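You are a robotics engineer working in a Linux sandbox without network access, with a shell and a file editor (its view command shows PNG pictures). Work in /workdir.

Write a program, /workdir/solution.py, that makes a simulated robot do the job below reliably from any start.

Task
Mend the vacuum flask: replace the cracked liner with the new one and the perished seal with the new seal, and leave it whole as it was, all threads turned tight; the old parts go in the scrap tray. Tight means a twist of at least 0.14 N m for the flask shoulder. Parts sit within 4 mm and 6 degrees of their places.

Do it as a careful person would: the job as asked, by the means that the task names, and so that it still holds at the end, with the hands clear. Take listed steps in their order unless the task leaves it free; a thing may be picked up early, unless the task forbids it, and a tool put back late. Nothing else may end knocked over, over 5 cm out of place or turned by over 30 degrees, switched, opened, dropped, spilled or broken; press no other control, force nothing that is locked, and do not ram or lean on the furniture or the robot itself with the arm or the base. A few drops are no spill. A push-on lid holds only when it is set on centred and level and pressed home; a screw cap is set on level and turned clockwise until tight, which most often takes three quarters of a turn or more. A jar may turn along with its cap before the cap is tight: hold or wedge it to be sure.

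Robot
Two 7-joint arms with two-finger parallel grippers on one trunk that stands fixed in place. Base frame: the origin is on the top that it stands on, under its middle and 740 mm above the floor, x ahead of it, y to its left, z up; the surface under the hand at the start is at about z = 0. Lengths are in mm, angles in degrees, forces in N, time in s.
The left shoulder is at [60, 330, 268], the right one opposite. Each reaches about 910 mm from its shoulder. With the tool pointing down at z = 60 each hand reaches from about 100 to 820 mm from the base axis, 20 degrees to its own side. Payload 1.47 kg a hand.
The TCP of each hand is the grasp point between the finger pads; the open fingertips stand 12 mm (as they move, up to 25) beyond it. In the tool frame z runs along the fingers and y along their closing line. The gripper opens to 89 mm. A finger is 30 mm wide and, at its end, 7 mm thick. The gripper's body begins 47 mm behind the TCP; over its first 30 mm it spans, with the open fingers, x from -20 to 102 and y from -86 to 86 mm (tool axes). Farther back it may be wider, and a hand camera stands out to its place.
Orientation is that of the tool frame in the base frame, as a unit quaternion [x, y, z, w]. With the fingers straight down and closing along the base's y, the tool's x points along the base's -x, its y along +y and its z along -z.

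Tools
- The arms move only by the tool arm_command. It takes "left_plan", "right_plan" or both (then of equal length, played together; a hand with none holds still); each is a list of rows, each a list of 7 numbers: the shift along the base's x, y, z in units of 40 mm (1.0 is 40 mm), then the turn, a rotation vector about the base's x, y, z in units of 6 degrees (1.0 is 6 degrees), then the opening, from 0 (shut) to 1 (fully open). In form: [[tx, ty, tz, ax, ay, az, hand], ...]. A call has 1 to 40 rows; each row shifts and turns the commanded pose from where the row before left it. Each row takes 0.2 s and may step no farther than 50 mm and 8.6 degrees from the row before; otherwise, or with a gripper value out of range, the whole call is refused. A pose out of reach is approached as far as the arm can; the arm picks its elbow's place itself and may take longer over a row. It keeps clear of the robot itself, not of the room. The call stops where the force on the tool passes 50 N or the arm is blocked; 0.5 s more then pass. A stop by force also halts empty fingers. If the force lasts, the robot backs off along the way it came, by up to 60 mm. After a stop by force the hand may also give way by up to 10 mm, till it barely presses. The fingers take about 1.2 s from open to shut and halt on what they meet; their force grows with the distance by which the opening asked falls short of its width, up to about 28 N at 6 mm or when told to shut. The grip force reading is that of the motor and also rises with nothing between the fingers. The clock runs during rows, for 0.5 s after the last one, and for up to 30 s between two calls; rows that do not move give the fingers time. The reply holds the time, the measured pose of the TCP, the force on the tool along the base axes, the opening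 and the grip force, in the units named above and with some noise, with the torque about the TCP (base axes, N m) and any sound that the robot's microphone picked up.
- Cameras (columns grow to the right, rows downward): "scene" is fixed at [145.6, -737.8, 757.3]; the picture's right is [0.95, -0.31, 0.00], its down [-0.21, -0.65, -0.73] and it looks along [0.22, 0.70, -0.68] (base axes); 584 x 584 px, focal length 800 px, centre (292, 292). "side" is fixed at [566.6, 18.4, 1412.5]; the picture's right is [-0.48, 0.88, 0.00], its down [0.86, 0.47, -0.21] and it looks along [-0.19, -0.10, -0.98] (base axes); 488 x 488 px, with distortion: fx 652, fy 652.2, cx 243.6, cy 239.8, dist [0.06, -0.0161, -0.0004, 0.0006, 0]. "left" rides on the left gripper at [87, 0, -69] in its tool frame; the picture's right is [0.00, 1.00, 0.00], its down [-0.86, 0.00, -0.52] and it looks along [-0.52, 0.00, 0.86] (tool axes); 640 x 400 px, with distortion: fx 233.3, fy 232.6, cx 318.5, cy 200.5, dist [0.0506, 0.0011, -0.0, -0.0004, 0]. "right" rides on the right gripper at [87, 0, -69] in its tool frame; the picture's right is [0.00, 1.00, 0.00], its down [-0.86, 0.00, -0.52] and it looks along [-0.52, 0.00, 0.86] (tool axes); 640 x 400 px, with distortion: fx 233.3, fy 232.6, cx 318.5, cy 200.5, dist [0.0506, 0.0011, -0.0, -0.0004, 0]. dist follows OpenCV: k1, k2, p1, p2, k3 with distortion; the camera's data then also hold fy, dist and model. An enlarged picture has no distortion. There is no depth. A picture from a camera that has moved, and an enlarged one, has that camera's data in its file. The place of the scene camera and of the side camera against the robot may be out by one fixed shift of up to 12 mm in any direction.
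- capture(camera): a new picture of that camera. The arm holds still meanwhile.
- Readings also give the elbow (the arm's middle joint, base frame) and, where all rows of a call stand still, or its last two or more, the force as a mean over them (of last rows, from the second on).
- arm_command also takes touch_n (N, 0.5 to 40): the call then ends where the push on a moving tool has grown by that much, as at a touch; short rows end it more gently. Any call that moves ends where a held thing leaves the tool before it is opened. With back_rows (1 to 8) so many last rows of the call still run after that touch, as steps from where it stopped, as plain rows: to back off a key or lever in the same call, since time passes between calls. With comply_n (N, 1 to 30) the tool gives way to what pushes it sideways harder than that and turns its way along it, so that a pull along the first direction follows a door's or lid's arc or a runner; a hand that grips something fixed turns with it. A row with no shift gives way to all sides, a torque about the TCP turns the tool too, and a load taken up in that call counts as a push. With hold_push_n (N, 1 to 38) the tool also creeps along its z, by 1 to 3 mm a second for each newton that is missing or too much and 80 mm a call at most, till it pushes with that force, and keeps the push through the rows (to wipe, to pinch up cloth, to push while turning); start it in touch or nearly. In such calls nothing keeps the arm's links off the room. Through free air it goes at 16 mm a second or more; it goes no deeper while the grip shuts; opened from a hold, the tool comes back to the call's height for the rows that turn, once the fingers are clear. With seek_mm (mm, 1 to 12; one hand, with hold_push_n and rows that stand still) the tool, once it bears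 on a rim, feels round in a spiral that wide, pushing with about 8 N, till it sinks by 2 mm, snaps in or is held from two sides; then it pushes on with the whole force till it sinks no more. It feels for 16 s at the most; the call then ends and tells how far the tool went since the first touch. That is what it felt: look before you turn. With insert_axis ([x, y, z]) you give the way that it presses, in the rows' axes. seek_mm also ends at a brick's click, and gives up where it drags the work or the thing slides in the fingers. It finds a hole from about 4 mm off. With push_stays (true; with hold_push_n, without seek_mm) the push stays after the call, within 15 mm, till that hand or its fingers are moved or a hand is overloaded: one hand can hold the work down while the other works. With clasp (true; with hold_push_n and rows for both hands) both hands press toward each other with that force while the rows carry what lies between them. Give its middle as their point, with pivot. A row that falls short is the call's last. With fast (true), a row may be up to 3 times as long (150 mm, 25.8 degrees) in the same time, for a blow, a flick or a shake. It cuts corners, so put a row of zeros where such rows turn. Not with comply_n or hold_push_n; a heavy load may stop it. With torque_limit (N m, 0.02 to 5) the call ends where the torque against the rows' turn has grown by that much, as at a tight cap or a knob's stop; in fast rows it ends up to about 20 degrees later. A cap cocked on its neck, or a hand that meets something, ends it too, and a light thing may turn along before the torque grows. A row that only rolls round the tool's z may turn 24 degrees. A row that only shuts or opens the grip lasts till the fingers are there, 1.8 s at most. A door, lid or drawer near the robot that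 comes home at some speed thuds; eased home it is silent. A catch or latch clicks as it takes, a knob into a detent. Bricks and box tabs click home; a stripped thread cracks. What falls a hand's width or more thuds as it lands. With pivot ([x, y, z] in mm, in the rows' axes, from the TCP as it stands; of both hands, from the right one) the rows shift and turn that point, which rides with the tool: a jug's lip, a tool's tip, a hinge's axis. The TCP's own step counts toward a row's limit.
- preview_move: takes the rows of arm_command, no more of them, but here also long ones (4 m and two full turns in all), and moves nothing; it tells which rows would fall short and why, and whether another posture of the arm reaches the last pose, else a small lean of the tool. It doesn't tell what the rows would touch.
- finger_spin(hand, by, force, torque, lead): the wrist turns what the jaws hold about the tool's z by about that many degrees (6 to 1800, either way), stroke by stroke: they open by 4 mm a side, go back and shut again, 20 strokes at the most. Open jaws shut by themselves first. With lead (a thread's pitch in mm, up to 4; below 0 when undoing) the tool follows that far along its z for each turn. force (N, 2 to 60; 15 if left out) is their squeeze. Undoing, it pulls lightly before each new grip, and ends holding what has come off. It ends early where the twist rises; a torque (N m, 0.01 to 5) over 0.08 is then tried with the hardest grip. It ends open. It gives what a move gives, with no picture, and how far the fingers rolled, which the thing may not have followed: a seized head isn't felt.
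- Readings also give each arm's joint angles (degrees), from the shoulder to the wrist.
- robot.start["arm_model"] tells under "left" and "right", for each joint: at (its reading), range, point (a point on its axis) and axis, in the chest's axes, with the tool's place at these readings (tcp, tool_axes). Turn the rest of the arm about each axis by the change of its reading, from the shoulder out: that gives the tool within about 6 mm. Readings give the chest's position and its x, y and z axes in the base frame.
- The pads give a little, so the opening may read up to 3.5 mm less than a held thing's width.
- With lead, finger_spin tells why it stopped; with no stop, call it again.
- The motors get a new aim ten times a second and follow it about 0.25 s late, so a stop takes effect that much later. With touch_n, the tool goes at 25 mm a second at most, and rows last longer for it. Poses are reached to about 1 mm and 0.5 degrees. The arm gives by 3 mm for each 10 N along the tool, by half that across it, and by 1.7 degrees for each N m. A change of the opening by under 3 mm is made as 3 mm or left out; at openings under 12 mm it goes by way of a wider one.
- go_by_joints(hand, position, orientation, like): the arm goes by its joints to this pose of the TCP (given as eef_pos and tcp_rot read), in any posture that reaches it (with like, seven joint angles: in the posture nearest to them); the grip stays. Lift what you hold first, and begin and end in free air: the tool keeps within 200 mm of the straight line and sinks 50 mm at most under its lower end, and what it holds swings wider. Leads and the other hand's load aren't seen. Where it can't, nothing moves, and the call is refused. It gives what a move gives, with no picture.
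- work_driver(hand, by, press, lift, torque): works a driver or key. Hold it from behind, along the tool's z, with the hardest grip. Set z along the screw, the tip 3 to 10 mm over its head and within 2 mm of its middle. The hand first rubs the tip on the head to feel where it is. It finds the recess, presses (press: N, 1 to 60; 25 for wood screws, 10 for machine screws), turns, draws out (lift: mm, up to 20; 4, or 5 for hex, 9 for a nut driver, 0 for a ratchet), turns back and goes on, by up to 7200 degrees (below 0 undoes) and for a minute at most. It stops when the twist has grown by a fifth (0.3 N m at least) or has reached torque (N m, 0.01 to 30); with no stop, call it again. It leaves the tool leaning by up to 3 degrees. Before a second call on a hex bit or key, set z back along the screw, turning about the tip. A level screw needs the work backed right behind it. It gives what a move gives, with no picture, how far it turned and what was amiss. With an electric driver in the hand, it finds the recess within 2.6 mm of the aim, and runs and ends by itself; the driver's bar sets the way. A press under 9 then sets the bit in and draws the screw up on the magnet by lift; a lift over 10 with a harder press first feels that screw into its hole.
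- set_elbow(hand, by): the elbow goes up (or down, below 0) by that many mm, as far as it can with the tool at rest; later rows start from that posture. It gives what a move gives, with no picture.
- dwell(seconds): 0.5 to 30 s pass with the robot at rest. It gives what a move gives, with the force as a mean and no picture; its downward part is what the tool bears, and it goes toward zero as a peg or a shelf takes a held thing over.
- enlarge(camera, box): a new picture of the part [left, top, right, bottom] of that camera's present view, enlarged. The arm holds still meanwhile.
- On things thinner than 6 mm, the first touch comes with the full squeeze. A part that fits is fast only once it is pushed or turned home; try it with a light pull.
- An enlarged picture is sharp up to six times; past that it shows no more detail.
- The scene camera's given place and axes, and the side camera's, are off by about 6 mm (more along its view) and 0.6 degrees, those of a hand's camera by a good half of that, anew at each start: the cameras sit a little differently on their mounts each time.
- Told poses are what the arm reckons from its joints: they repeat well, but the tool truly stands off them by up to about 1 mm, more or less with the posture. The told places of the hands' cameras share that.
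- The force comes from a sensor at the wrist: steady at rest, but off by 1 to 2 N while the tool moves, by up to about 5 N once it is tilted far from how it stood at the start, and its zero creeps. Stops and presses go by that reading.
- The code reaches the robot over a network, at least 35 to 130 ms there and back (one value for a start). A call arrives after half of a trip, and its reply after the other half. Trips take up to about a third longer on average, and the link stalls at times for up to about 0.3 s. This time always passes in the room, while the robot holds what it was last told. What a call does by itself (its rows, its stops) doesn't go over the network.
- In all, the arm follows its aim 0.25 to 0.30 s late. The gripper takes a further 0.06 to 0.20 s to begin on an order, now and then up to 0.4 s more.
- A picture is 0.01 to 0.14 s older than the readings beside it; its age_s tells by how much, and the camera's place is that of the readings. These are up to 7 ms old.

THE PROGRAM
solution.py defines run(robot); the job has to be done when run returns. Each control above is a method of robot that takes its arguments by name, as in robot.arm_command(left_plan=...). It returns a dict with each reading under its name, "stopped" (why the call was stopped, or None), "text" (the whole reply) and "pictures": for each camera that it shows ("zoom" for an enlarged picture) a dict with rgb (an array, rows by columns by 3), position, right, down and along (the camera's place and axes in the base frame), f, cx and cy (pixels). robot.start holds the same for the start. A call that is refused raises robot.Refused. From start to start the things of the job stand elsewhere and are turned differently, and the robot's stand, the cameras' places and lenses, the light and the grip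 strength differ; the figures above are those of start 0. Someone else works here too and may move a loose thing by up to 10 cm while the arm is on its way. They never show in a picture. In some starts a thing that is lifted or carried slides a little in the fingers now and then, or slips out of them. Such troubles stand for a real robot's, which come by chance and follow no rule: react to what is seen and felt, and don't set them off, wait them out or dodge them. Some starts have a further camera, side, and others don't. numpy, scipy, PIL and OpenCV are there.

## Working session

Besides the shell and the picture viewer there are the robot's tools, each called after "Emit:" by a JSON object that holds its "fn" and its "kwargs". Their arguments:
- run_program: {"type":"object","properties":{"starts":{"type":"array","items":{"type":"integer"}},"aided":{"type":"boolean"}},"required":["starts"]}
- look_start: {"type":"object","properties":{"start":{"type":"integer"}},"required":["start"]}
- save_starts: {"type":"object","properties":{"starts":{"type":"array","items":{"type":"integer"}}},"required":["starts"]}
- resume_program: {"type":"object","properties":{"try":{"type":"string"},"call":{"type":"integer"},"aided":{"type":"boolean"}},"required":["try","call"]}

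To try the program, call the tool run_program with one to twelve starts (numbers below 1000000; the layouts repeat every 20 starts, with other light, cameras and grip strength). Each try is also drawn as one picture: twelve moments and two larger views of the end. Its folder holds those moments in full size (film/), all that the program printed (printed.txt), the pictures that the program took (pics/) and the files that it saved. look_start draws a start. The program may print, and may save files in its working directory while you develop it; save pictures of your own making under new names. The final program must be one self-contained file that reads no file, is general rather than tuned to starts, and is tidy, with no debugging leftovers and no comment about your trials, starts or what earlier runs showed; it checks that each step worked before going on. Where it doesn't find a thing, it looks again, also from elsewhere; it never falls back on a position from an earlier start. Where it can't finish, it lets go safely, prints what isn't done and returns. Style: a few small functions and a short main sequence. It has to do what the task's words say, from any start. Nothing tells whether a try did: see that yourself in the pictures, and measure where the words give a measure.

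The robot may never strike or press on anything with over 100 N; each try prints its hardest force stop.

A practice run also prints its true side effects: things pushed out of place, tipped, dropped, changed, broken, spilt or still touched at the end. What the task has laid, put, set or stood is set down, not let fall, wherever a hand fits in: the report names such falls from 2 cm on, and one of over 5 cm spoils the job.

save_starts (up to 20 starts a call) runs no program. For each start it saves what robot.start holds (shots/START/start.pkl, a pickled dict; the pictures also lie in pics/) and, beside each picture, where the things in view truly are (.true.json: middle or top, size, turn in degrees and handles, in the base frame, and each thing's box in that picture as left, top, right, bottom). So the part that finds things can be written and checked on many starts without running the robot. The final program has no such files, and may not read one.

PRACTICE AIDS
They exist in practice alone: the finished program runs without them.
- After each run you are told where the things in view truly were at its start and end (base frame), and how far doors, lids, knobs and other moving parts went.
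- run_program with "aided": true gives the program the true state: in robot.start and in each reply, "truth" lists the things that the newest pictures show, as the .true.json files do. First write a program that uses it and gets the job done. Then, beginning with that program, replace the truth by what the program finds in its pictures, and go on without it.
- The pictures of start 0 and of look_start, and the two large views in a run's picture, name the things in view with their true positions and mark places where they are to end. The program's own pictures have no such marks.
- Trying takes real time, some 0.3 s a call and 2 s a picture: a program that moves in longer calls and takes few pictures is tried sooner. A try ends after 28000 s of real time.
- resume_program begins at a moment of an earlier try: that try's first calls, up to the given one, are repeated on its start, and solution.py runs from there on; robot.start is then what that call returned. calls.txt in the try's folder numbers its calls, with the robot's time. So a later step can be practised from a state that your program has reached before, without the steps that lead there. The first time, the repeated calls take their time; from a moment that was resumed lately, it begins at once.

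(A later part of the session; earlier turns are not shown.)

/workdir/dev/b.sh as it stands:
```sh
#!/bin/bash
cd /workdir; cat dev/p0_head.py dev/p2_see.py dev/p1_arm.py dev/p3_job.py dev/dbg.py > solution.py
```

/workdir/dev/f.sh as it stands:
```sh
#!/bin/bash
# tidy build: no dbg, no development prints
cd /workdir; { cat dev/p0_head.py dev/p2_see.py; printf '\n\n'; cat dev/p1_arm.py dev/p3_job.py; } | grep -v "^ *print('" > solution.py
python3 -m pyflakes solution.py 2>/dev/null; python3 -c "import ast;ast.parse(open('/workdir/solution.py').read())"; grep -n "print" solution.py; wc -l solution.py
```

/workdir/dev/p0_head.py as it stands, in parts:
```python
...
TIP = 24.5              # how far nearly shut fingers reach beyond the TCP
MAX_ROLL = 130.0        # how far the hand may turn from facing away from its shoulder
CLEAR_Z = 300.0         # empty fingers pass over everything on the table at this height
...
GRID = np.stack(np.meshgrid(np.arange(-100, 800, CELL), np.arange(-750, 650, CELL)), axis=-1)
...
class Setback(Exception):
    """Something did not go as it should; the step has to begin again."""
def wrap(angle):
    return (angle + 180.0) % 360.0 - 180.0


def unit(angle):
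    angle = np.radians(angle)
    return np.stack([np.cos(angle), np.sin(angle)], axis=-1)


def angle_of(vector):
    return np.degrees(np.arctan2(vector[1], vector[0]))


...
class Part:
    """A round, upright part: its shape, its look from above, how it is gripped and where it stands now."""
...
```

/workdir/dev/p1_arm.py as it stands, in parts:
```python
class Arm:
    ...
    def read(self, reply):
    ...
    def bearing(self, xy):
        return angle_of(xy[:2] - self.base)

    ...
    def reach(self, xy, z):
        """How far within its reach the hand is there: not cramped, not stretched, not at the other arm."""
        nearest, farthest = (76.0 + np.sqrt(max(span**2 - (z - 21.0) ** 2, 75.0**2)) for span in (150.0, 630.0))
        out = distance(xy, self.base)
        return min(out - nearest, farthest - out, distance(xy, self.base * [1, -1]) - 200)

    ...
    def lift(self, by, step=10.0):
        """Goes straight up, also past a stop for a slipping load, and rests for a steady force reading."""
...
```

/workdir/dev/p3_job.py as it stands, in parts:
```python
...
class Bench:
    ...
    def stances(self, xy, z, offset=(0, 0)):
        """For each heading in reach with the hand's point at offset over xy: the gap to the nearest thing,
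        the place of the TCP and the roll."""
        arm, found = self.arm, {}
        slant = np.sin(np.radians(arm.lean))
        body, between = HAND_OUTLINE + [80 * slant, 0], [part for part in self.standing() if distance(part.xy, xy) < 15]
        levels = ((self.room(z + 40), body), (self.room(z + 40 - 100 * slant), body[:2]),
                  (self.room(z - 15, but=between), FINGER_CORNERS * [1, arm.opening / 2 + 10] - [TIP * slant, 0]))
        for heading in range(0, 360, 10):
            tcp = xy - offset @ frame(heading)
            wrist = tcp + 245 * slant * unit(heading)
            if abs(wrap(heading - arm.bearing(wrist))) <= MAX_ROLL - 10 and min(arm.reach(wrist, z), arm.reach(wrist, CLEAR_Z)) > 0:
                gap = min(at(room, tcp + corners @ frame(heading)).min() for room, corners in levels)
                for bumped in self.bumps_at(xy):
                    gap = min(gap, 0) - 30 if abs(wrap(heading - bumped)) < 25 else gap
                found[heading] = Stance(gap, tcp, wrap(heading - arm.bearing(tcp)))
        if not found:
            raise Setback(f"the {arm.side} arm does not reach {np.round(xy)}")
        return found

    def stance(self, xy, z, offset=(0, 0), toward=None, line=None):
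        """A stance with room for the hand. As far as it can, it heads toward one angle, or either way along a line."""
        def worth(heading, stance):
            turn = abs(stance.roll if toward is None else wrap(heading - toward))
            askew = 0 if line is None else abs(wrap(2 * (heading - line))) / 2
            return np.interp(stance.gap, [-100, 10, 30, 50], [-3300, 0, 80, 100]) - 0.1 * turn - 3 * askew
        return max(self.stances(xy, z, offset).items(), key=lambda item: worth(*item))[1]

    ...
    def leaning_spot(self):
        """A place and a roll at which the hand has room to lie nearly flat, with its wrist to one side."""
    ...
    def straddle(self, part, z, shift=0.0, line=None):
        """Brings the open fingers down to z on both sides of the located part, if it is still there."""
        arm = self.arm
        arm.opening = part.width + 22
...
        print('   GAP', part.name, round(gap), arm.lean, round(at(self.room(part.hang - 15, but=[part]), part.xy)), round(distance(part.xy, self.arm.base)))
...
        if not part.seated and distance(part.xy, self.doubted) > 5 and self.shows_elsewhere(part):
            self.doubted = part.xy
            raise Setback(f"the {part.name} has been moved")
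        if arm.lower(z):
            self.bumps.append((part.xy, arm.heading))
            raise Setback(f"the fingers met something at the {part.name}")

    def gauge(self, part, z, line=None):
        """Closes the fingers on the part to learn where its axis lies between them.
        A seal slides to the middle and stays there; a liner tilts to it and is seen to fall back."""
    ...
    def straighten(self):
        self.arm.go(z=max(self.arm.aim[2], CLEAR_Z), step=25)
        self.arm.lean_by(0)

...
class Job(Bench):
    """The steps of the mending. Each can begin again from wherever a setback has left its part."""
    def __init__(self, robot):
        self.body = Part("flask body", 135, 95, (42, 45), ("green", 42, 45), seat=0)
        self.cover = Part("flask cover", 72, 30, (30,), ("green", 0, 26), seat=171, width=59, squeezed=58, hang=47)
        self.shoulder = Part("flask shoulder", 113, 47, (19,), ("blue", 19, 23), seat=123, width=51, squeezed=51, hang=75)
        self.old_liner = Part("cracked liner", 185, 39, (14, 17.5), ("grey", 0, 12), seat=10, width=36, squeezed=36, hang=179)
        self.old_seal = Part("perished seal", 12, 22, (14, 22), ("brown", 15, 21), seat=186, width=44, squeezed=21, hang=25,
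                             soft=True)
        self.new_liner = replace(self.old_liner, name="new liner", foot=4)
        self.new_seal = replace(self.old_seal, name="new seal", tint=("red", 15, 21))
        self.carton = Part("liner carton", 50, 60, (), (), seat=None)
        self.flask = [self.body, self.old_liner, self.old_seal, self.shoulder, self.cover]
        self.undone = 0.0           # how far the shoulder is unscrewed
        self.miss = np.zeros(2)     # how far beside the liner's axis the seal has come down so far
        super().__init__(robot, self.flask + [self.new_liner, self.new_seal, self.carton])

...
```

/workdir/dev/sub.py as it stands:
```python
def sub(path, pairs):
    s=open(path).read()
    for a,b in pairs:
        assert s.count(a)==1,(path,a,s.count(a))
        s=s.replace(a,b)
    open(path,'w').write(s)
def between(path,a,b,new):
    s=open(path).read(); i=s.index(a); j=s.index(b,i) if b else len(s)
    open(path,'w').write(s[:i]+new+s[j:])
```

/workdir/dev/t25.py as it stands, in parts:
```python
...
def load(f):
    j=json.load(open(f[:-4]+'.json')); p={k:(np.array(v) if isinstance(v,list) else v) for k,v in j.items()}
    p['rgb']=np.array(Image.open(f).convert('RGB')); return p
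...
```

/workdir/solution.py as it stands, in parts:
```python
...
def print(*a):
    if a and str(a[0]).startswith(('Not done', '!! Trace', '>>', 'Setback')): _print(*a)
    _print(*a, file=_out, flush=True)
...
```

```bash
cd /workdir && python3 - <<'E'
import sys; sys.path.insert(0,'dev')
from sub import *
sub('dev/p3_job.py',[
('''            raise Setback(f"the fingers met something at the {part.name}")
''','''            raise Setback(f"the fingers met something at the {part.name}")
        if part.soft and not part.seated and arm.pos[2] < z - 0.7:
            arm.lift(z - arm.pos[2])
'''),
])
E
dev/b.sh
```

```text
(no output)
```

Emit:
{"fn": "run_program", "kwargs": {"starts": [136,137,138,139,140,141,142,143,144,145,146,147]}}

```text
start 136: the program ran to its end; ended at 957 s after 468 calls; force stops 0; side effects: none; picture: runs/083_start136/film.png
truly, at the start (base frame, mm): flask body middle [303.0, -57.0, 68.0], turned -105.0 degrees; new liner middle [546.0, -155.0, 96.0], turned -89.0 degrees; new seal middle [408.0, -263.0, 6.0], turned -164.0 degrees; flask cover middle [309.0, -33.0, 207.0], turned -105.0 degrees; flask shoulder middle [309.0, -33.0, 166.0], turned -105.0 degrees; scrap tray top [383.0, 250.0, 4.0], turned 90.0 degrees; scrap tray middle [383.0, 250.0, 18.0], turned -90.0 degrees; flask leaflet middle [662.0, 171.0, 133.0], turned -90.0 degrees
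truly, at the end (base frame, mm): flask body middle [321.0, -48.0, 68.0], turned -78.0 degrees; new liner middle [316.0, -24.0, 103.0], turned -159.0 degrees; new seal middle [316.0, -23.0, 192.0], turned 177.0 degrees; pouring ring middle [316.0, -23.0, 211.0], turned 70.0 degrees; cork stopper middle [316.0, -23.0, 207.0], turned 86.0 degrees; flask cover middle [315.0, -23.0, 207.0], turned -173.0 degrees; flask shoulder middle [316.0, -23.0, 166.0], turned 70.0 degrees; cracked liner middle [346.0, 255.0, 97.0], turned -81.0 degrees; perished seal middle [435.0, 248.0, 10.0], turned -81.0 degrees; scrap tray top [383.0, 250.0, 4.0], turned 90.0 degrees
Setback: the new seal does not sit level.

start 137: the program ran to its end; ended at 765 s after 390 calls; force stops 0; side effects: none; picture: runs/083_start137/film.png
truly, at the start (base frame, mm): flask body middle [274.0, 14.0, 68.0], turned -154.0 degrees; new liner middle [439.0, -234.0, 96.0], turned -73.0 degrees; new seal middle [230.0, -160.0, 6.0], turned 77.0 degrees; flask cover middle [297.0, 25.0, 207.0], turned -154.0 degrees; flask shoulder middle [297.0, 25.0, 166.0], turned -154.0 degrees; scrap tray top [333.0, 250.0, 4.0], turned 90.0 degrees; scrap tray middle [333.0, 250.0, 18.0], turned -90.0 degrees; flask leaflet middle [574.0, 108.0, 133.0], turned -92.0 degrees
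truly, at the end (base frame, mm): flask body middle [277.0, 10.0, 68.0], turned -137.0 degrees; new liner middle [295.0, 27.0, 103.0], turned 75.0 degrees; new seal middle [295.0, 27.0, 192.0], turned 104.0 degrees; pouring ring middle [296.0, 28.0, 211.0], turned -95.0 degrees; flask cover middle [295.0, 27.0, 207.0], turned 156.0 degrees; flask shoulder middle [296.0, 27.0, 166.0], turned -95.0 degrees; cracked liner middle [290.0, 247.0, 97.0], turned -137.0 degrees; perished seal middle [380.0, 251.0, 10.0], turned -147.0 degrees; scrap tray top [333.0, 250.0, 4.0], turned 90.0 degrees

start 138: the program ran to its end; ended at 980 s after 482 calls; force stops 0; side effects: none; picture: runs/083_start138/film.png
truly, at the start (base frame, mm): flask body middle [360.0, -105.0, 68.0], turned -89.0 degrees; new liner middle [510.0, -203.0, 96.0], turned -65.0 degrees; new seal middle [415.0, -320.0, 6.0], turned -124.0 degrees; flask cover middle [359.0, -79.0, 207.0], turned -89.0 degrees; flask shoulder middle [359.0, -79.0, 166.0], turned -89.0 degrees; scrap tray top [383.0, 250.0, 4.0], turned 90.0 degrees; scrap tray middle [383.0, 250.0, 18.0], turned -90.0 degrees; flask leaflet middle [644.0, 113.0, 133.0], turned -99.0 degrees
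truly, at the end (base frame, mm): flask body middle [369.0, -93.0, 68.0], turned -77.0 degrees; new liner middle [363.0, -68.0, 103.0], turned -155.0 degrees; new seal middle [362.0, -68.0, 192.0], turned 47.0 degrees; pouring ring middle [363.0, -68.0, 211.0], turned 71.0 degrees; cork stopper middle [363.0, -68.0, 207.0], turned 76.0 degrees; flask cover middle [363.0, -68.0, 207.0], turned 110.0 degrees; flask shoulder middle [363.0, -68.0, 166.0], turned 72.0 degrees; cracked liner middle [346.0, 254.0, 97.0], turned -67.0 degrees; perished seal middle [436.0, 256.0, 10.0], turned -65.0 degrees; scrap tray top [383.0, 250.0, 4.0], turned 90.0 degrees; liner carton middle [510.0, -203.0, 25.0], turned -65.0 degrees
Setback: the new seal does not sit level.

start 139: the program ran to its end; ended at 784 s after 398 calls; force stops 0; side effects: none; picture: runs/083_start139/film.png
truly, at the start (base frame, mm): flask body middle [374.0, -107.0, 68.0], turned -85.0 degrees; new liner middle [275.0, -258.0, 96.0], turned -90.0 degrees; new seal middle [256.0, 4.0, 6.0], turned -4.0 degrees; flask cover middle [372.0, -82.0, 207.0], turned -85.0 degrees; flask shoulder middle [372.0, -82.0, 166.0], turned -85.0 degrees; scrap tray top [283.0, 250.0, 4.0], turned 90.0 degrees; flask leaflet middle [530.0, 234.0, 133.0], turned -92.0 degrees; scrap tray middle [283.0, 250.0, 18.0], turned -90.0 degrees
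truly, at the end (base frame, mm): flask body middle [382.0, -104.0, 68.0], turned -78.0 degrees; new liner middle [377.0, -81.0, 103.0], turned -178.0 degrees; new seal middle [377.0, -80.0, 192.0], turned -75.0 degrees; flask cover middle [377.0, -80.0, 207.0], turned 125.0 degrees; flask shoulder middle [377.0, -79.0, 166.0], turned -21.0 degrees; cracked liner middle [246.0, 255.0, 97.0], turned -69.0 degrees; perished seal middle [336.0, 255.0, 10.0], turned -76.0 degrees; scrap tray top [283.0, 250.0, 4.0], turned 90.0 degrees; liner carton middle [275.0, -258.0, 25.0], turned -90.0 degrees
Setback: the flask cover has been moved.

start 140: the program ran to its end; ended at 785 s after 392 calls; force stops 0; side effects: none; picture: runs/083_start140/film.png
truly, at the start (base frame, mm): flask body middle [357.0, -155.0, 68.0], turned -68.0 degrees; new liner middle [419.0, -347.0, 96.0], turned -122.0 degrees; new seal middle [169.0, -246.0, 6.0], turned 30.0 degrees; flask cover middle [348.0, -131.0, 207.0], turned -68.0 degrees; flask shoulder middle [348.0, -131.0, 166.0], turned -68.0 degrees; scrap tray top [383.0, 150.0, 4.0], turned 90.0 degrees; scrap tray middle [383.0, 150.0, 18.0], turned -90.0 degrees; flask leaflet middle [637.0, 68.0, 133.0], turned -84.0 degrees
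truly, at the end (base frame, mm): flask body middle [370.0, -140.0, 68.0], turned -50.0 degrees; new liner middle [352.0, -119.0, 103.0], turned 174.0 degrees; new seal middle [353.0, -120.0, 192.0], turned 105.0 degrees; flask cover middle [354.0, -120.0, 207.0], turned 132.0 degrees; flask shoulder middle [354.0, -120.0, 166.0], turned -82.0 degrees; cracked liner middle [345.0, 154.0, 97.0], turned -48.0 degrees; perished seal middle [436.0, 154.0, 10.0], turned 62.0 degrees; scrap tray top [383.0, 150.0, 4.0], turned 90.0 degrees; liner carton middle [419.0, -347.0, 25.0], turned -122.0 degrees

start 141: the program ran to its end; ended at 764 s after 374 calls; force stops 0; side effects: none; picture: runs/083_start141/film.png
truly, at the start (base frame, mm): flask body middle [233.0, -90.0, 68.0], turned -86.0 degrees; new liner middle [427.0, -298.0, 96.0], turned -123.0 degrees; new seal middle [451.0, -11.0, 6.0], turned 118.0 degrees; flask cover middle [231.0, -65.0, 207.0], turned -86.0 degrees; flask shoulder middle [231.0, -65.0, 166.0], turned -86.0 degrees; scrap tray top [383.0, 250.0, 4.0], turned 90.0 degrees; liner carton middle [427.0, -298.0, 25.0], turned -123.0 degrees
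truly, at the end (base frame, mm): flask body middle [238.0, -82.0, 68.0], turned -69.0 degrees; new liner middle [228.0, -59.0, 103.0], turned 37.0 degrees; new seal middle [228.0, -59.0, 192.0], turned 100.0 degrees; pouring ring middle [228.0, -58.0, 211.0], turned 34.0 degrees; cork stopper middle [227.0, -58.0, 207.0], turned 41.0 degrees; flask cover middle [228.0, -59.0, 207.0], turned 56.0 degrees; flask shoulder middle [229.0, -58.0, 166.0], turned 34.0 degrees; cracked liner middle [346.0, 250.0, 97.0], turned -69.0 degrees; perished seal middle [434.0, 252.0, 10.0], turned -70.0 degrees; scrap tray top [383.0, 250.0, 4.0], turned 90.0 degrees

start 142: the program ran to its end; ended at 944 s after 462 calls; force stops 0; side effects: none; picture: runs/083_start142/film.png
truly, at the start (base frame, mm): flask body middle [181.0, 50.0, 68.0], turned -130.0 degrees; new liner middle [327.0, -299.0, 96.0], turned -99.0 degrees; new seal middle [323.0, 84.0, 6.0], turned 155.0 degrees; flask cover middle [198.0, 70.0, 207.0], turned -130.0 degrees; flask shoulder middle [198.0, 70.0, 166.0], turned -130.0 degrees; scrap tray top [283.0, 250.0, 4.0], turned 90.0 degrees; scrap tray middle [283.0, 250.0, 18.0], turned -90.0 degrees; flask leaflet middle [518.0, 139.0, 133.0], turned -91.0 degrees
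truly, at the end (base frame, mm): flask body middle [186.0, 53.0, 68.0], turned -118.0 degrees; new liner middle [198.0, 75.0, 103.0], turned -141.0 degrees; new seal middle [198.0, 74.0, 192.0], turned -77.0 degrees; pouring ring middle [198.0, 75.0, 211.0], turned -132.0 degrees; cork stopper middle [198.0, 74.0, 207.0], turned -131.0 degrees; flask cover middle [199.0, 75.0, 207.0], turned 130.0 degrees; flask shoulder middle [198.0, 75.0, 166.0], turned -132.0 degrees; cracked liner middle [245.0, 255.0, 97.0], turned -116.0 degrees; perished seal middle [335.0, 256.0, 10.0], turned -116.0 degrees; scrap tray top [283.0, 250.0, 4.0], turned 90.0 degrees
Setback: the new seal is not in the hand.

start 143: the program ran to its end; ended at 836 s after 421 calls; force stops 0; side effects: none; picture: runs/083_start143/film.png
truly, at the start (base frame, mm): flask body middle [324.0, -156.0, 68.0], turned -90.0 degrees; new liner middle [389.0, -311.0, 96.0], turned -119.0 degrees; new seal middle [534.0, -229.0, 6.0], turned 177.0 degrees; flask cover middle [324.0, -131.0, 207.0], turned -90.0 degrees; flask shoulder middle [324.0, -131.0, 166.0], turned -90.0 degrees; scrap tray top [383.0, 150.0, 4.0], turned 90.0 degrees; flask leaflet middle [630.0, 102.0, 133.0], turned -94.0 degrees; liner carton middle [389.0, -311.0, 25.0], turned -119.0 degrees; scrap tray middle [383.0, 150.0, 18.0], turned -90.0 degrees
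truly, at the end (base frame, mm): flask body middle [334.0, -150.0, 68.0], turned -68.0 degrees; new liner middle [324.0, -127.0, 103.0], turned 30.0 degrees; new seal middle [324.0, -127.0, 192.0], turned 180.0 degrees; flask cover middle [325.0, -126.0, 207.0], turned 64.0 degrees; flask shoulder middle [325.0, -126.0, 166.0], turned 93.0 degrees; cracked liner middle [342.0, 155.0, 97.0], turned -74.0 degrees; perished seal middle [430.0, 154.0, 10.0], turned 37.0 degrees; scrap tray top [383.0, 150.0, 4.0], turned 90.0 degrees; liner carton middle [389.0, -311.0, 25.0], turned -119.0 degrees
Setback: the new seal has been moved.

start 144: the program ran to its end; ended at 824 s after 411 calls; force stops 0; side effects: none; picture: runs/083_start144/film.png
truly, at the start (base frame, mm): flask body middle [282.0, 94.0, 68.0], turned -149.0 degrees; new liner middle [475.0, -156.0, 96.0], turned -82.0 degrees; new seal middle [188.0, -211.0, 6.0], turned -66.0 degrees; flask cover middle [304.0, 108.0, 207.0], turned -149.0 degrees; flask shoulder middle [304.0, 108.0, 166.0], turned -149.0 degrees; scrap tray top [333.0, 300.0, 4.0], turned 90.0 degrees; scrap tray middle [333.0, 300.0, 18.0], turned -90.0 degrees; flask leaflet middle [587.0, 203.0, 133.0], turned -93.0 degrees
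truly, at the end (base frame, mm): flask body middle [284.0, 103.0, 68.0], turned -160.0 degrees; new liner middle [306.0, 112.0, 103.0], turned 29.0 degrees; new seal middle [307.0, 112.0, 192.0], turned -136.0 degrees; pouring ring middle [308.0, 112.0, 211.0], turned -130.0 degrees; cork stopper middle [306.0, 112.0, 207.0], turned -114.0 degrees; flask cover middle [308.0, 112.0, 207.0], turned -49.0 degrees; flask shoulder middle [307.0, 112.0, 166.0], turned -130.0 degrees; cracked liner middle [295.0, 299.0, 97.0], turned -133.0 degrees; perished seal middle [386.0, 300.0, 10.0], turned -154.0 degrees; scrap tray top [333.0, 300.0, 4.0], turned 90.0 degrees

start 145: the program ran to its end; ended at 818 s after 437 calls; force stops 0; side effects: none; picture: runs/083_start145/film.png
truly, at the start (base frame, mm): flask body middle [118.0, -40.0, 68.0], turned -96.0 degrees; new liner middle [255.0, -245.0, 96.0], turned -117.0 degrees; new seal middle [370.0, -31.0, 6.0], turned -67.0 degrees; flask cover middle [121.0, -15.0, 207.0], turned -96.0 degrees; flask shoulder middle [121.0, -15.0, 166.0], turned -96.0 degrees; scrap tray top [283.0, 250.0, 4.0], turned 90.0 degrees
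truly, at the end (base frame, mm): flask body middle [129.0, -39.0, 68.0], turned -80.0 degrees; new liner middle [126.0, -15.0, 103.0], turned -177.0 degrees; new seal middle [125.0, -15.0, 192.0], turned 34.0 degrees; pouring ring middle [125.0, -14.0, 211.0], turned -9.0 degrees; cork stopper middle [126.0, -14.0, 207.0], turned 7.0 degrees; flask cover middle [125.0, -14.0, 207.0], turned 150.0 degrees; flask shoulder middle [125.0, -14.0, 166.0], turned -9.0 degrees; cracked liner middle [245.0, 255.0, 97.0], turned -80.0 degrees; perished seal middle [337.0, 257.0, 10.0], turned -105.0 degrees; scrap tray top [283.0, 250.0, 4.0], turned 90.0 degrees; liner carton middle [255.0, -245.0, 25.0], turned -117.0 degrees
Setback: the flask cover has been moved.

start 146: the program ran to its end; ended at 848 s after 431 calls; force stops 0; side effects: none; picture: runs/083_start146/film.png
truly, at the start (base frame, mm): flask body middle [232.0, 93.0, 68.0], turned -106.0 degrees; new liner middle [332.0, -186.0, 96.0], turned -92.0 degrees; new seal middle [325.0, -58.0, 6.0], turned 18.0 degrees; flask cover middle [239.0, 117.0, 207.0], turned -106.0 degrees; flask shoulder middle [239.0, 117.0, 166.0], turned -106.0 degrees; scrap tray top [333.0, 350.0, 4.0], turned 90.0 degrees; liner carton middle [332.0, -186.0, 25.0], turned -92.0 degrees; scrap tray middle [333.0, 350.0, 18.0], turned -90.0 degrees
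truly, at the end (base frame, mm): flask body middle [239.0, 98.0, 68.0], turned -92.0 degrees; new liner middle [239.0, 122.0, 103.0], turned -104.0 degrees; new seal middle [239.0, 122.0, 192.0], turned -70.0 degrees; pouring ring middle [240.0, 123.0, 211.0], turned 58.0 degrees; cork stopper middle [239.0, 122.0, 207.0], turned 74.0 degrees; flask cover middle [240.0, 123.0, 207.0], turned 93.0 degrees; flask shoulder middle [240.0, 123.0, 166.0], turned 58.0 degrees; cracked liner middle [297.0, 354.0, 97.0], turned -91.0 degrees; perished seal middle [379.0, 355.0, 10.0], turned -104.0 degrees; scrap tray top [333.0, 350.0, 4.0], turned 90.0 degrees
Setback: the new seal has been moved.

start 147: the program ran to its end; ended at 777 s after 400 calls; force stops 0; side effects: none; picture: runs/083_start147/film.png
truly, at the start (base frame, mm): flask body middle [258.0, -64.0, 68.0], turned -69.0 degrees; new liner middle [497.0, -381.0, 96.0], turned -103.0 degrees; new seal middle [424.0, -229.0, 6.0], turned 75.0 degrees; flask cover middle [249.0, -40.0, 207.0], turned -69.0 degrees; flask shoulder middle [249.0, -40.0, 166.0], turned -69.0 degrees; scrap tray top [383.0, 150.0, 4.0], turned 90.0 degrees; flask leaflet middle [634.0, -16.0, 133.0], turned -83.0 degrees; liner carton middle [497.0, -381.0, 25.0], turned -103.0 degrees
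truly, at the end (base frame, mm): flask body middle [266.0, -53.0, 68.0], turned -55.0 degrees; new liner middle [251.0, -32.0, 103.0], turned 117.0 degrees; new seal middle [251.0, -32.0, 192.0], turned -174.0 degrees; flask cover middle [251.0, -32.0, 207.0], turned 143.0 degrees; flask shoulder middle [252.0, -32.0, 166.0], turned 82.0 degrees; cracked liner middle [341.0, 155.0, 97.0], turned -46.0 degrees; perished seal middle [430.0, 155.0, 10.0], turned 45.0 degrees; scrap tray top [383.0, 150.0, 4.0], turned 90.0 degrees
```

```bash
cd /workdir; dev/f.sh; diff dev/final_v2.py solution.py | grep -v "^<\|^---" | cut -c1-150; awk 'length>125' solution.py | wc -l
```

```text
1097:            print(f"Setback: {trouble}.")
1109:            print(f"Not done: {left}. Reason: {setback}.")
1111 solution.py
38c38
> Sighting = namedtuple("Sighting", "xy sway cant upturned")
88a89
>     upturned: bool = False
146,147c147,149
>     colours = rgb[shown]
>     warmth = np.subtract(*hues(colours))
>     return colours[warmth > np.percentile(warmth, 90) - 0.1] if shown.any() else colours
201a204,210
> def shows_underside(picture, seal, xy):
>     """A seal that lies upside down shows its flange as a dark band inside its wall."""
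>     circles = xy + np.multiply.outer([16.5, 20.0], unit(np.arange(0, 360, 4.0)))
>     flange, wall = np.median(rectify(picture, circles, seal.top)[0][..., 0], axis=1)
>     return flange < 0.85 * wall
> 
> 
288c297,298
>         upturned = part.soft and not part.seated and shows_underside(picture, part, xy)
>         return Sighting(xy, self.sway(picture, part.top), cant, upturned)
476a487
>         self.bumps = []                 # places and headings at which the hand met something on its way down
508a520,522
>     def bumps_at(self, xy):
>         return [heading for place, heading in self.bumps if distance(place, xy) < 15]
> 
521a536,537
>                 for bumped in self.bumps_at(xy):
>                     gap = min(gap, 0) - 30 if abs(wrap(heading - bumped)) < 25 else gap
551a568,578
>     def leaning_spot(self):
>         """A place and a roll at which the hand has room to lie nearly flat, with its wrist to one side."""
>         arm, room, found = self.arm, self.room(0), []
>         bearing, out = angle_of((GRID - arm.base).T).T, distance(GRID, arm.base)
>         awkward = 3 * np.maximum(abs(out - 450), 70) + 10 * np.maximum(abs(bearing), 65)
>         for roll in (-90, -65, 65, 90):
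>             gaps = [at(room, GRID + ahead * unit(bearing + roll)) for ahead in (40, -30, -100, -170, -240)]
>             found.append((*peak(np.minimum(np.min(gaps, axis=0), 130) - awkward, GRID), roll))
>         xy, _, roll = max(found, key=lambda spot: spot[1])
>         return xy, roll
> 
599c626
>         grid, found = patch([350, -50] if part.xy is None else part.xy, 480, 2.0), []
638c665
>                 part.cant, part.upturned = (last.cant + sighting.cant) / 2, last.upturned and sighting.upturned
666,667c693,694
>         gap, xy, roll = self.stance(part.xy + shift, z, (14 - 0.46 * arm.lean if arm.lean else 0, 0), line=line)
>         self.travel(xy, max(part.top + 30, 80 if gap > 25 else 200), roll)
671a699
>             self.bumps.append((part.xy, arm.heading))
672a701,702
>         if part.soft and not part.seated and arm.pos[2] < z - 0.7:
>             arm.lift(z - arm.pos[2])
700a731,745
>     def pick(self, part, lean=0):
>         if lean:
>             self.travel(self.arm.home, CLEAR_Z, 0)
>             self.arm.lean_by(lean)
>         self.straddle(part, part.foot + part.hang + (3 if lean else 0))
>         self.grasp(part)
> 
>     def make_room(self, part):
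>         """Moves parked parts away from one to which the hand could not get down."""
>         for other in self.standing():
>             if other.width and other.foot == 0 and not other.soft and 15 < distance(other.xy, part.xy) < 140:
>                 self.bumps.clear()
>                 self.take(other)
>                 self.set_aside()
> 
703a749,750
>         if self.bumps_at(part.xy):
>             self.make_room(part)
707,709d753
711,712c755
>             self.pick(part, 24 if cramped else 0)
718,719c761
>         self.pick(part)
744a787,790
>     def straighten(self):
>         self.arm.go(z=max(self.arm.aim[2], CLEAR_Z), step=25)
>         self.arm.lean_by(0)
> 
748a795,796
>         if abs(arm.lean) > 30:
>             self.straighten()
805a854
>         self.clutter[[0, -1]] = True
909a959,977
>     def turn_over(self, seal):
>         """Turns an upturned seal past its edge by leaning the hand from one side far to the other.
>         It is taken from the top of the cover, as the table would be in the way of the first lean."""
>         arm, cover = self.arm, self.cover
>         self.pick(seal)
>         self.locate(cover)
>         self.set_down(cover.xy, cover.top, cover.top)
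>         arm.go(z=arm.aim[2] + 3)
>         self.let_go(cover.top)
>         self.locate(seal)
>         self.pick(seal, 55)
>         self.straighten()
>         xy, roll = self.leaning_spot()
>         self.travel(xy, 150, roll)
>         arm.lean_by(-68)
>         arm.lower(15, 1.5, step=3)
>         self.let_go(0)
>         self.free_hand()
> 
913a982,984
>         if seal.upturned:
>             self.turn_over(seal)
>             raise Setback("the new seal lay upside down")
2
```

```bash
cd /workdir && python3 - <<'E'
import sys; sys.path.insert(0,'dev')
from sub import *
sub('dev/p0_head.py',[('np.arctan2(vector[1], vector[0])','np.arctan2(vector[..., 1], vector[..., 0])')])
sub('dev/p1_arm.py',[('angle_of(xy[:2] - self.base)','angle_of(xy[..., :2] - self.base)')])
sub('dev/p3_job.py',[
('angle_of((GRID - arm.base).T).T','arm.bearing(GRID)'),
('''        gap, xy, roll = self.stance(part.xy + shift, z, (14 - 0.46 * arm.lean if arm.lean else 0, 0), line=line)
''','''        corner = unit(arm.lean) @ [14, -TIP] if arm.lean else 0     # leaning fingers grip with their lowest corner
        gap, xy, roll = self.stance(part.xy + shift, z, (corner, 0), line=line)
'''),
('''        self.clutter[[0, -1]] = True
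''','''        self.clutter[[0, -1]] = True    # nothing is known beyond the grid's sides
'''),
('''        if part.soft and not part.seated and arm.pos[2] < z - 0.7:
''','''        if part.soft and not part.seated and arm.pos[2] < z - 0.7:  # the fingertips would shut into the table
'''),
('''            if abs(wrap(heading - arm.bearing(wrist))) <= MAX_ROLL - 10 and min(arm.reach(wrist, z), arm.reach(wrist, CLEAR_Z)) > 0:
''','''            in_reach = min(arm.reach(wrist, z), arm.reach(wrist, CLEAR_Z)) > 0
            if in_reach and abs(wrap(heading - arm.bearing(wrist))) <= MAX_ROLL - 10:
'''),
('''        self.old_seal = Part("perished seal", 12, 22, (14, 22), ("brown", 15, 21), seat=186, width=44, squeezed=21, hang=25,
                             soft=True)
''','''        self.old_seal = Part("perished seal", 12, 22, (14, 22), ("brown", 15, 21), seat=186, width=44, squeezed=21,
                             hang=25, soft=True)
'''),
('''    def straighten(self):
''','''    def straighten(self):
        """Takes a leaning hand up clear of everything and points its fingers down again."""
'''),
])
E
dev/f.sh; awk 'length>122 {print FILENAME": "FNR": "length}' solution.py; grep -n "angle_of(\|\.bearing(" solution.py | sed -E 's/^([0-9]+): +/\1: /' | grep -o "^[0-9]*:\|angle_of([^)]*)\|bearing([^)]*)" | tr '\n' ' '; echo; python3 - <<'E'
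import ast,re
src=open('/workdir/solution.py').read(); t=ast.parse(src)
names=[n.name for n in ast.walk(t) if isinstance(n,(ast.FunctionDef,ast.ClassDef))]+re.findall(r'^([A-Z_]+) =',src,re.M)
print('unused:',[n for n in names if len(re.findall(r'\b'+n+r'\b',src))<2])
import pickle,glob,importlib.util
s=importlib.util.spec_from_file_location('sol','/workdir/solution.py'); m=importlib.util.module_from_spec(s); import sys; sys.modules['sol']=m; s.loader.exec_module(m)
class R: start=pickle.load(open('/workdir/shots/3/start.pkl','rb'))
j=m.Job(R()); j.tray=m.np.array([383.,150.]); print(j.leaning_spot(), type(R.start['pictures']['right']['along']))
E
grep -n -i "trial\|run 0\|start [0-9]\|open(" solution.py
```

```text
1100:            print(f"Setback: {trouble}.")
1112:            print(f"Not done: {left}. Reason: {setback}.")
1114 solution.py
solution.py: 831: 126
55: angle_of(vector) 273: angle_of(-picture["along"]) 333: angle_of(xy[..., :2] - self.base) 337: bearing(self.aim) 341: angle_of(self.rot.apply([1, 0, 0]) 342: bearing(self.pos) 375: bearing(goal) bearing(self.aim) 444: bearing(xy) bearing(xy) bearing(xy) 449: bearing(position) 535: bearing(wrist) 539: bearing(tcp) 555: bearing(xy) 572: bearing(GRID) 618: bearing(xy) 646: bearing(part.xy) 656: bearing(part.xy) 927: angle_of(seal.cant) 1000: bearing(liner.xy) 1018: angle_of(seal.cant) 
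unused: ['run']
(array([ 260., -750.]), -90) <class 'numpy.ndarray'>
```

```bash
cd /workdir && python3 - <<'E'
import sys; sys.path.insert(0,'dev')
from sub import *
sub('dev/p3_job.py',[
('''seat=123, width=51, squeezed=51, hang=75)
''','''seat=123, width=51, squeezed=51,
                             hang=75)
'''),
])
E
dev/f.sh; awk 'length>122' solution.py | wc -l; cp solution.py dev/final_v3.py
```

```text
1101:            print(f"Setback: {trouble}.")
1113:            print(f"Not done: {left}. Reason: {setback}.")
1115 solution.py
1
```

Emit:
{"fn": "run_program", "kwargs": {"starts": [148,149,150,151,152,153,154,155,156,157,158,159]}}

```text
start 148: the program ran to its end; ended at 715 s after 341 calls; force stops 0; side effects: none; picture: runs/084_start148/film.png
truly, at the start (base frame, mm): flask body middle [356.0, 4.0, 68.0], turned -145.0 degrees; new liner middle [368.0, -280.0, 96.0], turned -68.0 degrees; new seal middle [426.0, -170.0, 6.0], turned -54.0 degrees; flask cover middle [377.0, 18.0, 207.0], turned -145.0 degrees; flask shoulder middle [377.0, 18.0, 166.0], turned -145.0 degrees; scrap tray top [383.0, 250.0, 4.0], turned 90.0 degrees; liner carton middle [368.0, -280.0, 25.0], turned -68.0 degrees; scrap tray middle [383.0, 250.0, 18.0], turned -90.0 degrees; flask leaflet middle [642.0, 92.0, 133.0], turned -89.0 degrees
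truly, at the end (base frame, mm): flask body middle [363.0, 7.0, 68.0], turned -135.0 degrees; new liner middle [380.0, 24.0, 103.0], turned -133.0 degrees; new seal middle [381.0, 25.0, 192.0], turned 45.0 degrees; flask cover middle [381.0, 25.0, 207.0], turned -45.0 degrees; flask shoulder middle [381.0, 25.0, 166.0], turned 76.0 degrees; cracked liner middle [342.0, 256.0, 97.0], turned -134.0 degrees; perished seal middle [431.0, 254.0, 10.0], turned -157.0 degrees; scrap tray top [383.0, 250.0, 4.0], turned 90.0 degrees; liner carton middle [368.0, -279.0, 25.0], turned -68.0 degrees

start 149: the program ran to its end; ended at 743 s after 342 calls; force stops 0; side effects: none; picture: runs/084_start149/film.png
truly, at the start (base frame, mm): flask body middle [431.0, 71.0, 68.0], turned -90.0 degrees; new liner middle [518.0, -179.0, 96.0], turned -114.0 degrees; new seal middle [406.0, -49.0, 6.0], turned 46.0 degrees; flask cover middle [431.0, 96.0, 207.0], turned -90.0 degrees; flask shoulder middle [431.0, 96.0, 166.0], turned -90.0 degrees; scrap tray top [383.0, 350.0, 4.0], turned 90.0 degrees
truly, at the end (base frame, mm): flask body middle [437.0, 76.0, 68.0], turned -74.0 degrees; new liner middle [429.0, 101.0, 103.0], turned 28.0 degrees; new seal middle [429.0, 101.0, 192.0], turned 155.0 degrees; pouring ring middle [430.0, 101.0, 211.0], turned 39.0 degrees; cork stopper middle [429.0, 101.0, 207.0], turned 51.0 degrees; flask cover middle [429.0, 100.0, 207.0], turned 1.0 degrees; flask shoulder middle [429.0, 101.0, 166.0], turned 37.0 degrees; cracked liner middle [345.0, 356.0, 97.0], turned -46.0 degrees; perished seal middle [429.0, 357.0, 10.0], turned 6.0 degrees; scrap tray top [383.0, 350.0, 4.0], turned 90.0 degrees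; flask leaflet middle [632.0, 181.0, 133.0], turned -90.0 degrees; liner carton middle [518.0, -179.0, 25.0], turned -114.0 degrees

start 150: the program ran to its end; ended at 724 s after 350 calls; force stops 0; side effects: none; picture: runs/084_start150/film.png
truly, at the start (base frame, mm): flask body middle [315.0, 77.0, 68.0], turned -48.0 degrees; new liner middle [474.0, -163.0, 96.0], turned -120.0 degrees; new seal middle [476.0, 109.0, 6.0], turned -42.0 degrees; flask cover middle [298.0, 96.0, 207.0], turned -48.0 degrees; flask shoulder middle [298.0, 96.0, 166.0], turned -48.0 degrees; scrap tray top [383.0, 350.0, 4.0], turned 90.0 degrees; scrap tray middle [383.0, 350.0, 18.0], turned -90.0 degrees; flask leaflet middle [635.0, 298.0, 133.0], turned -85.0 degrees
truly, at the end (base frame, mm): flask body middle [323.0, 87.0, 68.0], turned -41.0 degrees; new liner middle [305.0, 103.0, 103.0], turned 5.0 degrees; new seal middle [304.0, 103.0, 192.0], turned -56.0 degrees; flask cover middle [304.0, 104.0, 207.0], turned 52.0 degrees; flask shoulder middle [303.0, 103.0, 166.0], turned 2.0 degrees; cracked liner middle [347.0, 350.0, 97.0], turned -25.0 degrees; perished seal middle [435.0, 355.0, 10.0], turned -35.0 degrees; scrap tray top [383.0, 350.0, 4.0], turned 90.0 degrees

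start 151: the program ran to its end; ended at 756 s after 376 calls; force stops 0; side effects: none; picture: runs/084_start151/film.png
truly, at the start (base frame, mm): flask body middle [386.0, -223.0, 68.0], turned -94.0 degrees; new liner middle [519.0, -374.0, 96.0], turned -52.0 degrees; new seal middle [393.0, -413.0, 6.0], turned -67.0 degrees; flask cover middle [387.0, -198.0, 207.0], turned -94.0 degrees; flask shoulder middle [387.0, -198.0, 166.0], turned -94.0 degrees; scrap tray top [383.0, 150.0, 4.0], turned 90.0 degrees; liner carton middle [519.0, -374.0, 25.0], turned -52.0 degrees; scrap tray middle [383.0, 150.0, 18.0], turned -90.0 degrees; flask leaflet middle [666.0, 133.0, 133.0], turned -92.0 degrees
truly, at the end (base frame, mm): flask body middle [391.0, -224.0, 68.0], turned -99.0 degrees; new liner middle [395.0, -200.0, 103.0], turned 123.0 degrees; new seal middle [395.0, -200.0, 192.0], turned -11.0 degrees; flask cover middle [395.0, -199.0, 207.0], turned 93.0 degrees; flask shoulder middle [395.0, -199.0, 166.0], turned 44.0 degrees; cracked liner middle [345.0, 157.0, 97.0], turned -85.0 degrees; perished seal middle [433.0, 155.0, 10.0], turned -65.0 degrees; scrap tray top [383.0, 150.0, 4.0], turned 90.0 degrees; liner carton middle [519.0, -374.0, 25.0], turned -52.0 degrees
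Setback: the right hand was held up on its way (stopped in row 8 (right hand): the held thing left the tool; the commanded pose is now the measured one).

start 152: the program ran to its end; ended at 748 s after 345 calls; force stops 0; side effects: none; picture: runs/084_start152/film.png
truly, at the start (base frame, mm): flask body middle [349.0, -80.0, 68.0], turned -110.0 degrees; new liner middle [530.0, -273.0, 96.0], turned -89.0 degrees; new seal middle [374.0, -228.0, 6.0], turned 31.0 degrees; flask cover middle [357.0, -56.0, 207.0], turned -110.0 degrees; flask shoulder middle [357.0, -56.0, 166.0], turned -110.0 degrees; scrap tray top [383.0, 250.0, 4.0], turned 90.0 degrees; scrap tray middle [383.0, 250.0, 18.0], turned -90.0 degrees; flask leaflet middle [642.0, 239.0, 133.0], turned -84.0 degrees
truly, at the end (base frame, mm): flask body middle [361.0, -71.0, 68.0], turned -102.0 degrees; new liner middle [367.0, -46.0, 103.0], turned -168.0 degrees; new seal middle [366.0, -46.0, 192.0], turned 36.0 degrees; pouring ring middle [366.0, -46.0, 211.0], turned 39.0 degrees; cork stopper middle [367.0, -46.0, 207.0], turned 55.0 degrees; flask cover middle [367.0, -46.0, 207.0], turned 84.0 degrees; flask shoulder middle [366.0, -46.0, 166.0], turned 39.0 degrees; cracked liner middle [348.0, 254.0, 97.0], turned -93.0 degrees; perished seal middle [435.0, 254.0, 10.0], turned -174.0 degrees; scrap tray top [383.0, 250.0, 4.0], turned 90.0 degrees

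start 153: the program ran to its end; ended at 798 s after 390 calls; force stops 0; side effects: none; picture: runs/084_start153/film.png
truly, at the start (base frame, mm): flask body middle [260.0, -56.0, 68.0], turned -109.0 degrees; new liner middle [516.0, -141.0, 96.0], turned -79.0 degrees; new seal middle [334.0, 80.0, 6.0], turned -58.0 degrees; flask cover middle [268.0, -32.0, 207.0], turned -109.0 degrees; flask shoulder middle [268.0, -32.0, 166.0], turned -109.0 degrees; scrap tray top [383.0, 300.0, 4.0], turned 90.0 degrees; scrap tray middle [383.0, 300.0, 18.0], turned -90.0 degrees; liner carton middle [516.0, -141.0, 25.0], turned -79.0 degrees
truly, at the end (base frame, mm): flask body middle [272.0, -46.0, 68.0], turned -85.0 degrees; new liner middle [269.0, -21.0, 103.0], turned 60.0 degrees; new seal middle [269.0, -21.0, 192.0], turned 45.0 degrees; pouring ring middle [269.0, -21.0, 211.0], turned 21.0 degrees; cork stopper middle [268.0, -21.0, 207.0], turned 20.0 degrees; flask cover middle [270.0, -21.0, 207.0], turned 53.0 degrees; flask shoulder middle [269.0, -21.0, 166.0], turned 21.0 degrees; cracked liner middle [345.0, 305.0, 97.0], turned -84.0 degrees; perished seal middle [434.0, 304.0, 10.0], turned -83.0 degrees; scrap tray top [383.0, 300.0, 4.0], turned 90.0 degrees

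start 154: the program ran to its end; ended at 330 s after 152 calls; force stops 0; side effects: none; picture: runs/084_start154/film.png
truly, at the start (base frame, mm): flask body middle [395.0, -136.0, 68.0], turned -39.0 degrees; new liner middle [391.0, -330.0, 96.0], turned -80.0 degrees; new seal middle [233.0, -150.0, 6.0], turned -101.0 degrees; flask cover middle [375.0, -120.0, 207.0], turned -39.0 degrees; flask shoulder middle [375.0, -120.0, 166.0], turned -39.0 degrees; scrap tray top [333.0, 200.0, 4.0], turned 90.0 degrees; flask leaflet middle [560.0, 206.0, 133.0], turned -90.0 degrees; liner carton middle [391.0, -330.0, 25.0], turned -80.0 degrees; scrap tray middle [333.0, 200.0, 18.0], turned -90.0 degrees
truly, at the end (base frame, mm): flask body middle [399.0, -130.0, 68.0], turned -27.0 degrees; new liner middle [391.0, -330.0, 96.0], turned -80.0 degrees; new seal middle [233.0, -150.0, 6.0], turned -101.0 degrees; pouring ring middle [375.0, -120.0, 225.0], turned -22.0 degrees; cork stopper middle [376.0, -118.0, 221.0], turned -22.0 degrees; flask cover middle [200.0, -5.0, 36.0], turned -52.0 degrees; flask shoulder middle [372.0, -120.0, 180.0], turned -22.0 degrees; scrap tray top [333.0, 200.0, 4.0], turned 90.0 degrees; liner carton middle [391.0, -330.0, 25.0], turned -80.0 degrees; flask leaflet middle [560.0, 206.0, 133.0], turned -90.0 degrees; scrap tray middle [333.0, 200.0, 18.0], turned -90.0 degrees
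Setback: the right hand was held up on its way (stopped in row 6 (right hand): the held thing left the tool; the commanded pose is now the measured one).
Setback: the fingers met something at the flask shoulder.
Setback: the fingers met something at the flask shoulder.
Setback: the fingers met something at the flask shoulder.
Setback: the fingers met something at the flask shoulder.
Setback: the fingers met something at the flask shoulder.
Setback: the fingers met something at the flask shoulder.
Setback: the fingers met something at the flask shoulder.
Not done: unscrew the shoulder, scrap the seal, scrap the liner, fit the liner, fit the seal, screw the shoulder on, put the cover on. Reason: the fingers met something at the flask shoulder.

start 155: the program ran to its end; ended at 825 s after 423 calls; force stops 0; side effects: none; picture: runs/084_start155/film.png
truly, at the start (base frame, mm): flask body middle [273.0, -32.0, 68.0], turned -65.0 degrees; new liner middle [420.0, -300.0, 96.0], turned -127.0 degrees; new seal middle [315.0, -181.0, 6.0], turned -11.0 degrees; flask cover middle [262.0, -9.0, 207.0], turned -65.0 degrees; flask shoulder middle [262.0, -9.0, 166.0], turned -65.0 degrees; scrap tray top [383.0, 250.0, 4.0], turned 90.0 degrees; scrap tray middle [383.0, 250.0, 18.0], turned -90.0 degrees; flask leaflet middle [662.0, 105.0, 133.0], turned -91.0 degrees
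truly, at the end (base frame, mm): flask body middle [286.0, -13.0, 68.0], turned -39.0 degrees; new liner middle [265.0, 4.0, 103.0], turned 34.0 degrees; new seal middle [266.0, 4.0, 192.0], turned 123.0 degrees; pouring ring middle [267.0, 3.0, 211.0], turned -1.0 degrees; cork stopper middle [266.0, 4.0, 207.0], turned 17.0 degrees; flask cover middle [267.0, 4.0, 207.0], turned 155.0 degrees; flask shoulder middle [266.0, 3.0, 166.0], turned -1.0 degrees; cracked liner middle [346.0, 255.0, 97.0], turned -40.0 degrees; perished seal middle [435.0, 254.0, 10.0], turned -45.0 degrees; scrap tray top [383.0, 250.0, 4.0], turned 90.0 degrees
Setback: the new seal has been moved.

start 156: the program ran to its end; ended at 795 s after 397 calls; force stops 0; side effects: none; picture: runs/084_start156/film.png
truly, at the start (base frame, mm): flask body middle [303.0, -57.0, 68.0], turned -105.0 degrees; new liner middle [546.0, -155.0, 96.0], turned -89.0 degrees; new seal middle [408.0, -263.0, 6.0], turned -164.0 degrees; flask cover middle [309.0, -33.0, 207.0], turned -105.0 degrees; flask shoulder middle [309.0, -33.0, 166.0], turned -105.0 degrees; scrap tray top [383.0, 250.0, 4.0], turned 90.0 degrees
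truly, at the end (base frame, mm): flask body middle [315.0, -48.0, 68.0], turned -87.0 degrees; new liner middle [314.0, -22.0, 103.0], turned -162.0 degrees; new seal middle [314.0, -23.0, 192.0], turned -60.0 degrees; pouring ring middle [314.0, -23.0, 211.0], turned -46.0 degrees; cork stopper middle [314.0, -22.0, 207.0], turned -33.0 degrees; flask cover middle [314.0, -24.0, 207.0], turned -148.0 degrees; flask shoulder middle [314.0, -23.0, 166.0], turned -46.0 degrees; cracked liner middle [345.0, 254.0, 97.0], turned -84.0 degrees; perished seal middle [435.0, 254.0, 10.0], turned -86.0 degrees; scrap tray top [383.0, 250.0, 4.0], turned 90.0 degrees
Setback: the flask cover has been moved.

start 157: the program ran to its end; ended at 736 s after 380 calls; force stops 0; side effects: none; picture: runs/084_start157/film.png
truly, at the start (base frame, mm): flask body middle [274.0, 14.0, 68.0], turned -154.0 degrees; new liner middle [439.0, -234.0, 96.0], turned -73.0 degrees; new seal middle [230.0, -160.0, 6.0], turned 77.0 degrees; flask cover middle [297.0, 25.0, 207.0], turned -154.0 degrees; flask shoulder middle [297.0, 25.0, 166.0], turned -154.0 degrees; scrap tray top [333.0, 250.0, 4.0], turned 90.0 degrees; liner carton middle [439.0, -234.0, 25.0], turned -73.0 degrees; flask leaflet middle [574.0, 108.0, 133.0], turned -92.0 degrees; scrap tray middle [333.0, 250.0, 18.0], turned -90.0 degrees
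truly, at the end (base frame, mm): flask body middle [275.0, 20.0, 68.0], turned -155.0 degrees; new liner middle [297.0, 31.0, 103.0], turned 60.0 degrees; new seal middle [297.0, 32.0, 192.0], turned 91.0 degrees; pouring ring middle [297.0, 31.0, 211.0], turned -9.0 degrees; flask cover middle [298.0, 31.0, 207.0], turned 156.0 degrees; flask shoulder middle [298.0, 31.0, 166.0], turned -9.0 degrees; cracked liner middle [291.0, 251.0, 97.0], turned -138.0 degrees; perished seal middle [379.0, 255.0, 10.0], turned 143.0 degrees; scrap tray top [333.0, 250.0, 4.0], turned 90.0 degrees

start 158: the program ran to its end; ended at 780 s after 368 calls; force stops 0; side effects: none; picture: runs/084_start158/film.png
truly, at the start (base frame, mm): flask body middle [360.0, -105.0, 68.0], turned -89.0 degrees; new liner middle [510.0, -203.0, 96.0], turned -65.0 degrees; new seal middle [415.0, -320.0, 6.0], turned -124.0 degrees; flask cover middle [359.0, -79.0, 207.0], turned -89.0 degrees; flask shoulder middle [359.0, -79.0, 166.0], turned -89.0 degrees; scrap tray top [383.0, 250.0, 4.0], turned 90.0 degrees; liner carton middle [510.0, -203.0, 25.0], turned -65.0 degrees
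truly, at the end (base frame, mm): flask body middle [369.0, -96.0, 68.0], turned -84.0 degrees; new liner middle [366.0, -71.0, 103.0], turned -165.0 degrees; new seal middle [365.0, -72.0, 192.0], turned -49.0 degrees; pouring ring middle [366.0, -71.0, 211.0], turned 63.0 degrees; cork stopper middle [366.0, -71.0, 207.0], turned 63.0 degrees; flask cover middle [366.0, -71.0, 207.0], turned 91.0 degrees; flask shoulder middle [366.0, -71.0, 166.0], turned 63.0 degrees; cracked liner middle [347.0, 254.0, 97.0], turned -66.0 degrees; perished seal middle [435.0, 255.0, 10.0], turned -65.0 degrees; scrap tray top [383.0, 250.0, 4.0], turned 90.0 degrees; liner carton middle [510.0, -203.0, 25.0], turned -65.0 degrees

start 159: the program ran to its end; ended at 837 s after 402 calls; force stops 0; side effects: none; picture: runs/084_start159/film.png
truly, at the start (base frame, mm): flask body middle [374.0, -107.0, 68.0], turned -85.0 degrees; new liner middle [275.0, -258.0, 96.0], turned -90.0 degrees; new seal middle [256.0, 4.0, 6.0], turned -4.0 degrees; flask cover middle [372.0, -82.0, 207.0], turned -85.0 degrees; flask shoulder middle [372.0, -82.0, 166.0], turned -85.0 degrees; scrap tray top [283.0, 250.0, 4.0], turned 90.0 degrees; flask leaflet middle [530.0, 234.0, 133.0], turned -92.0 degrees
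truly, at the end (base frame, mm): flask body middle [390.0, -97.0, 68.0], turned -72.0 degrees; new liner middle [382.0, -72.0, 103.0], turned -179.0 degrees; new seal middle [382.0, -72.0, 192.0], turned 7.0 degrees; flask cover middle [382.0, -73.0, 207.0], turned 10.0 degrees; flask shoulder middle [382.0, -73.0, 166.0], turned 72.0 degrees; cracked liner middle [241.0, 254.0, 97.0], turned -63.0 degrees; perished seal middle [336.0, 253.0, 10.0], turned -75.0 degrees; scrap tray top [283.0, 250.0, 4.0], turned 90.0 degrees; liner carton middle [275.0, -258.0, 25.0], turned -90.0 degrees
```

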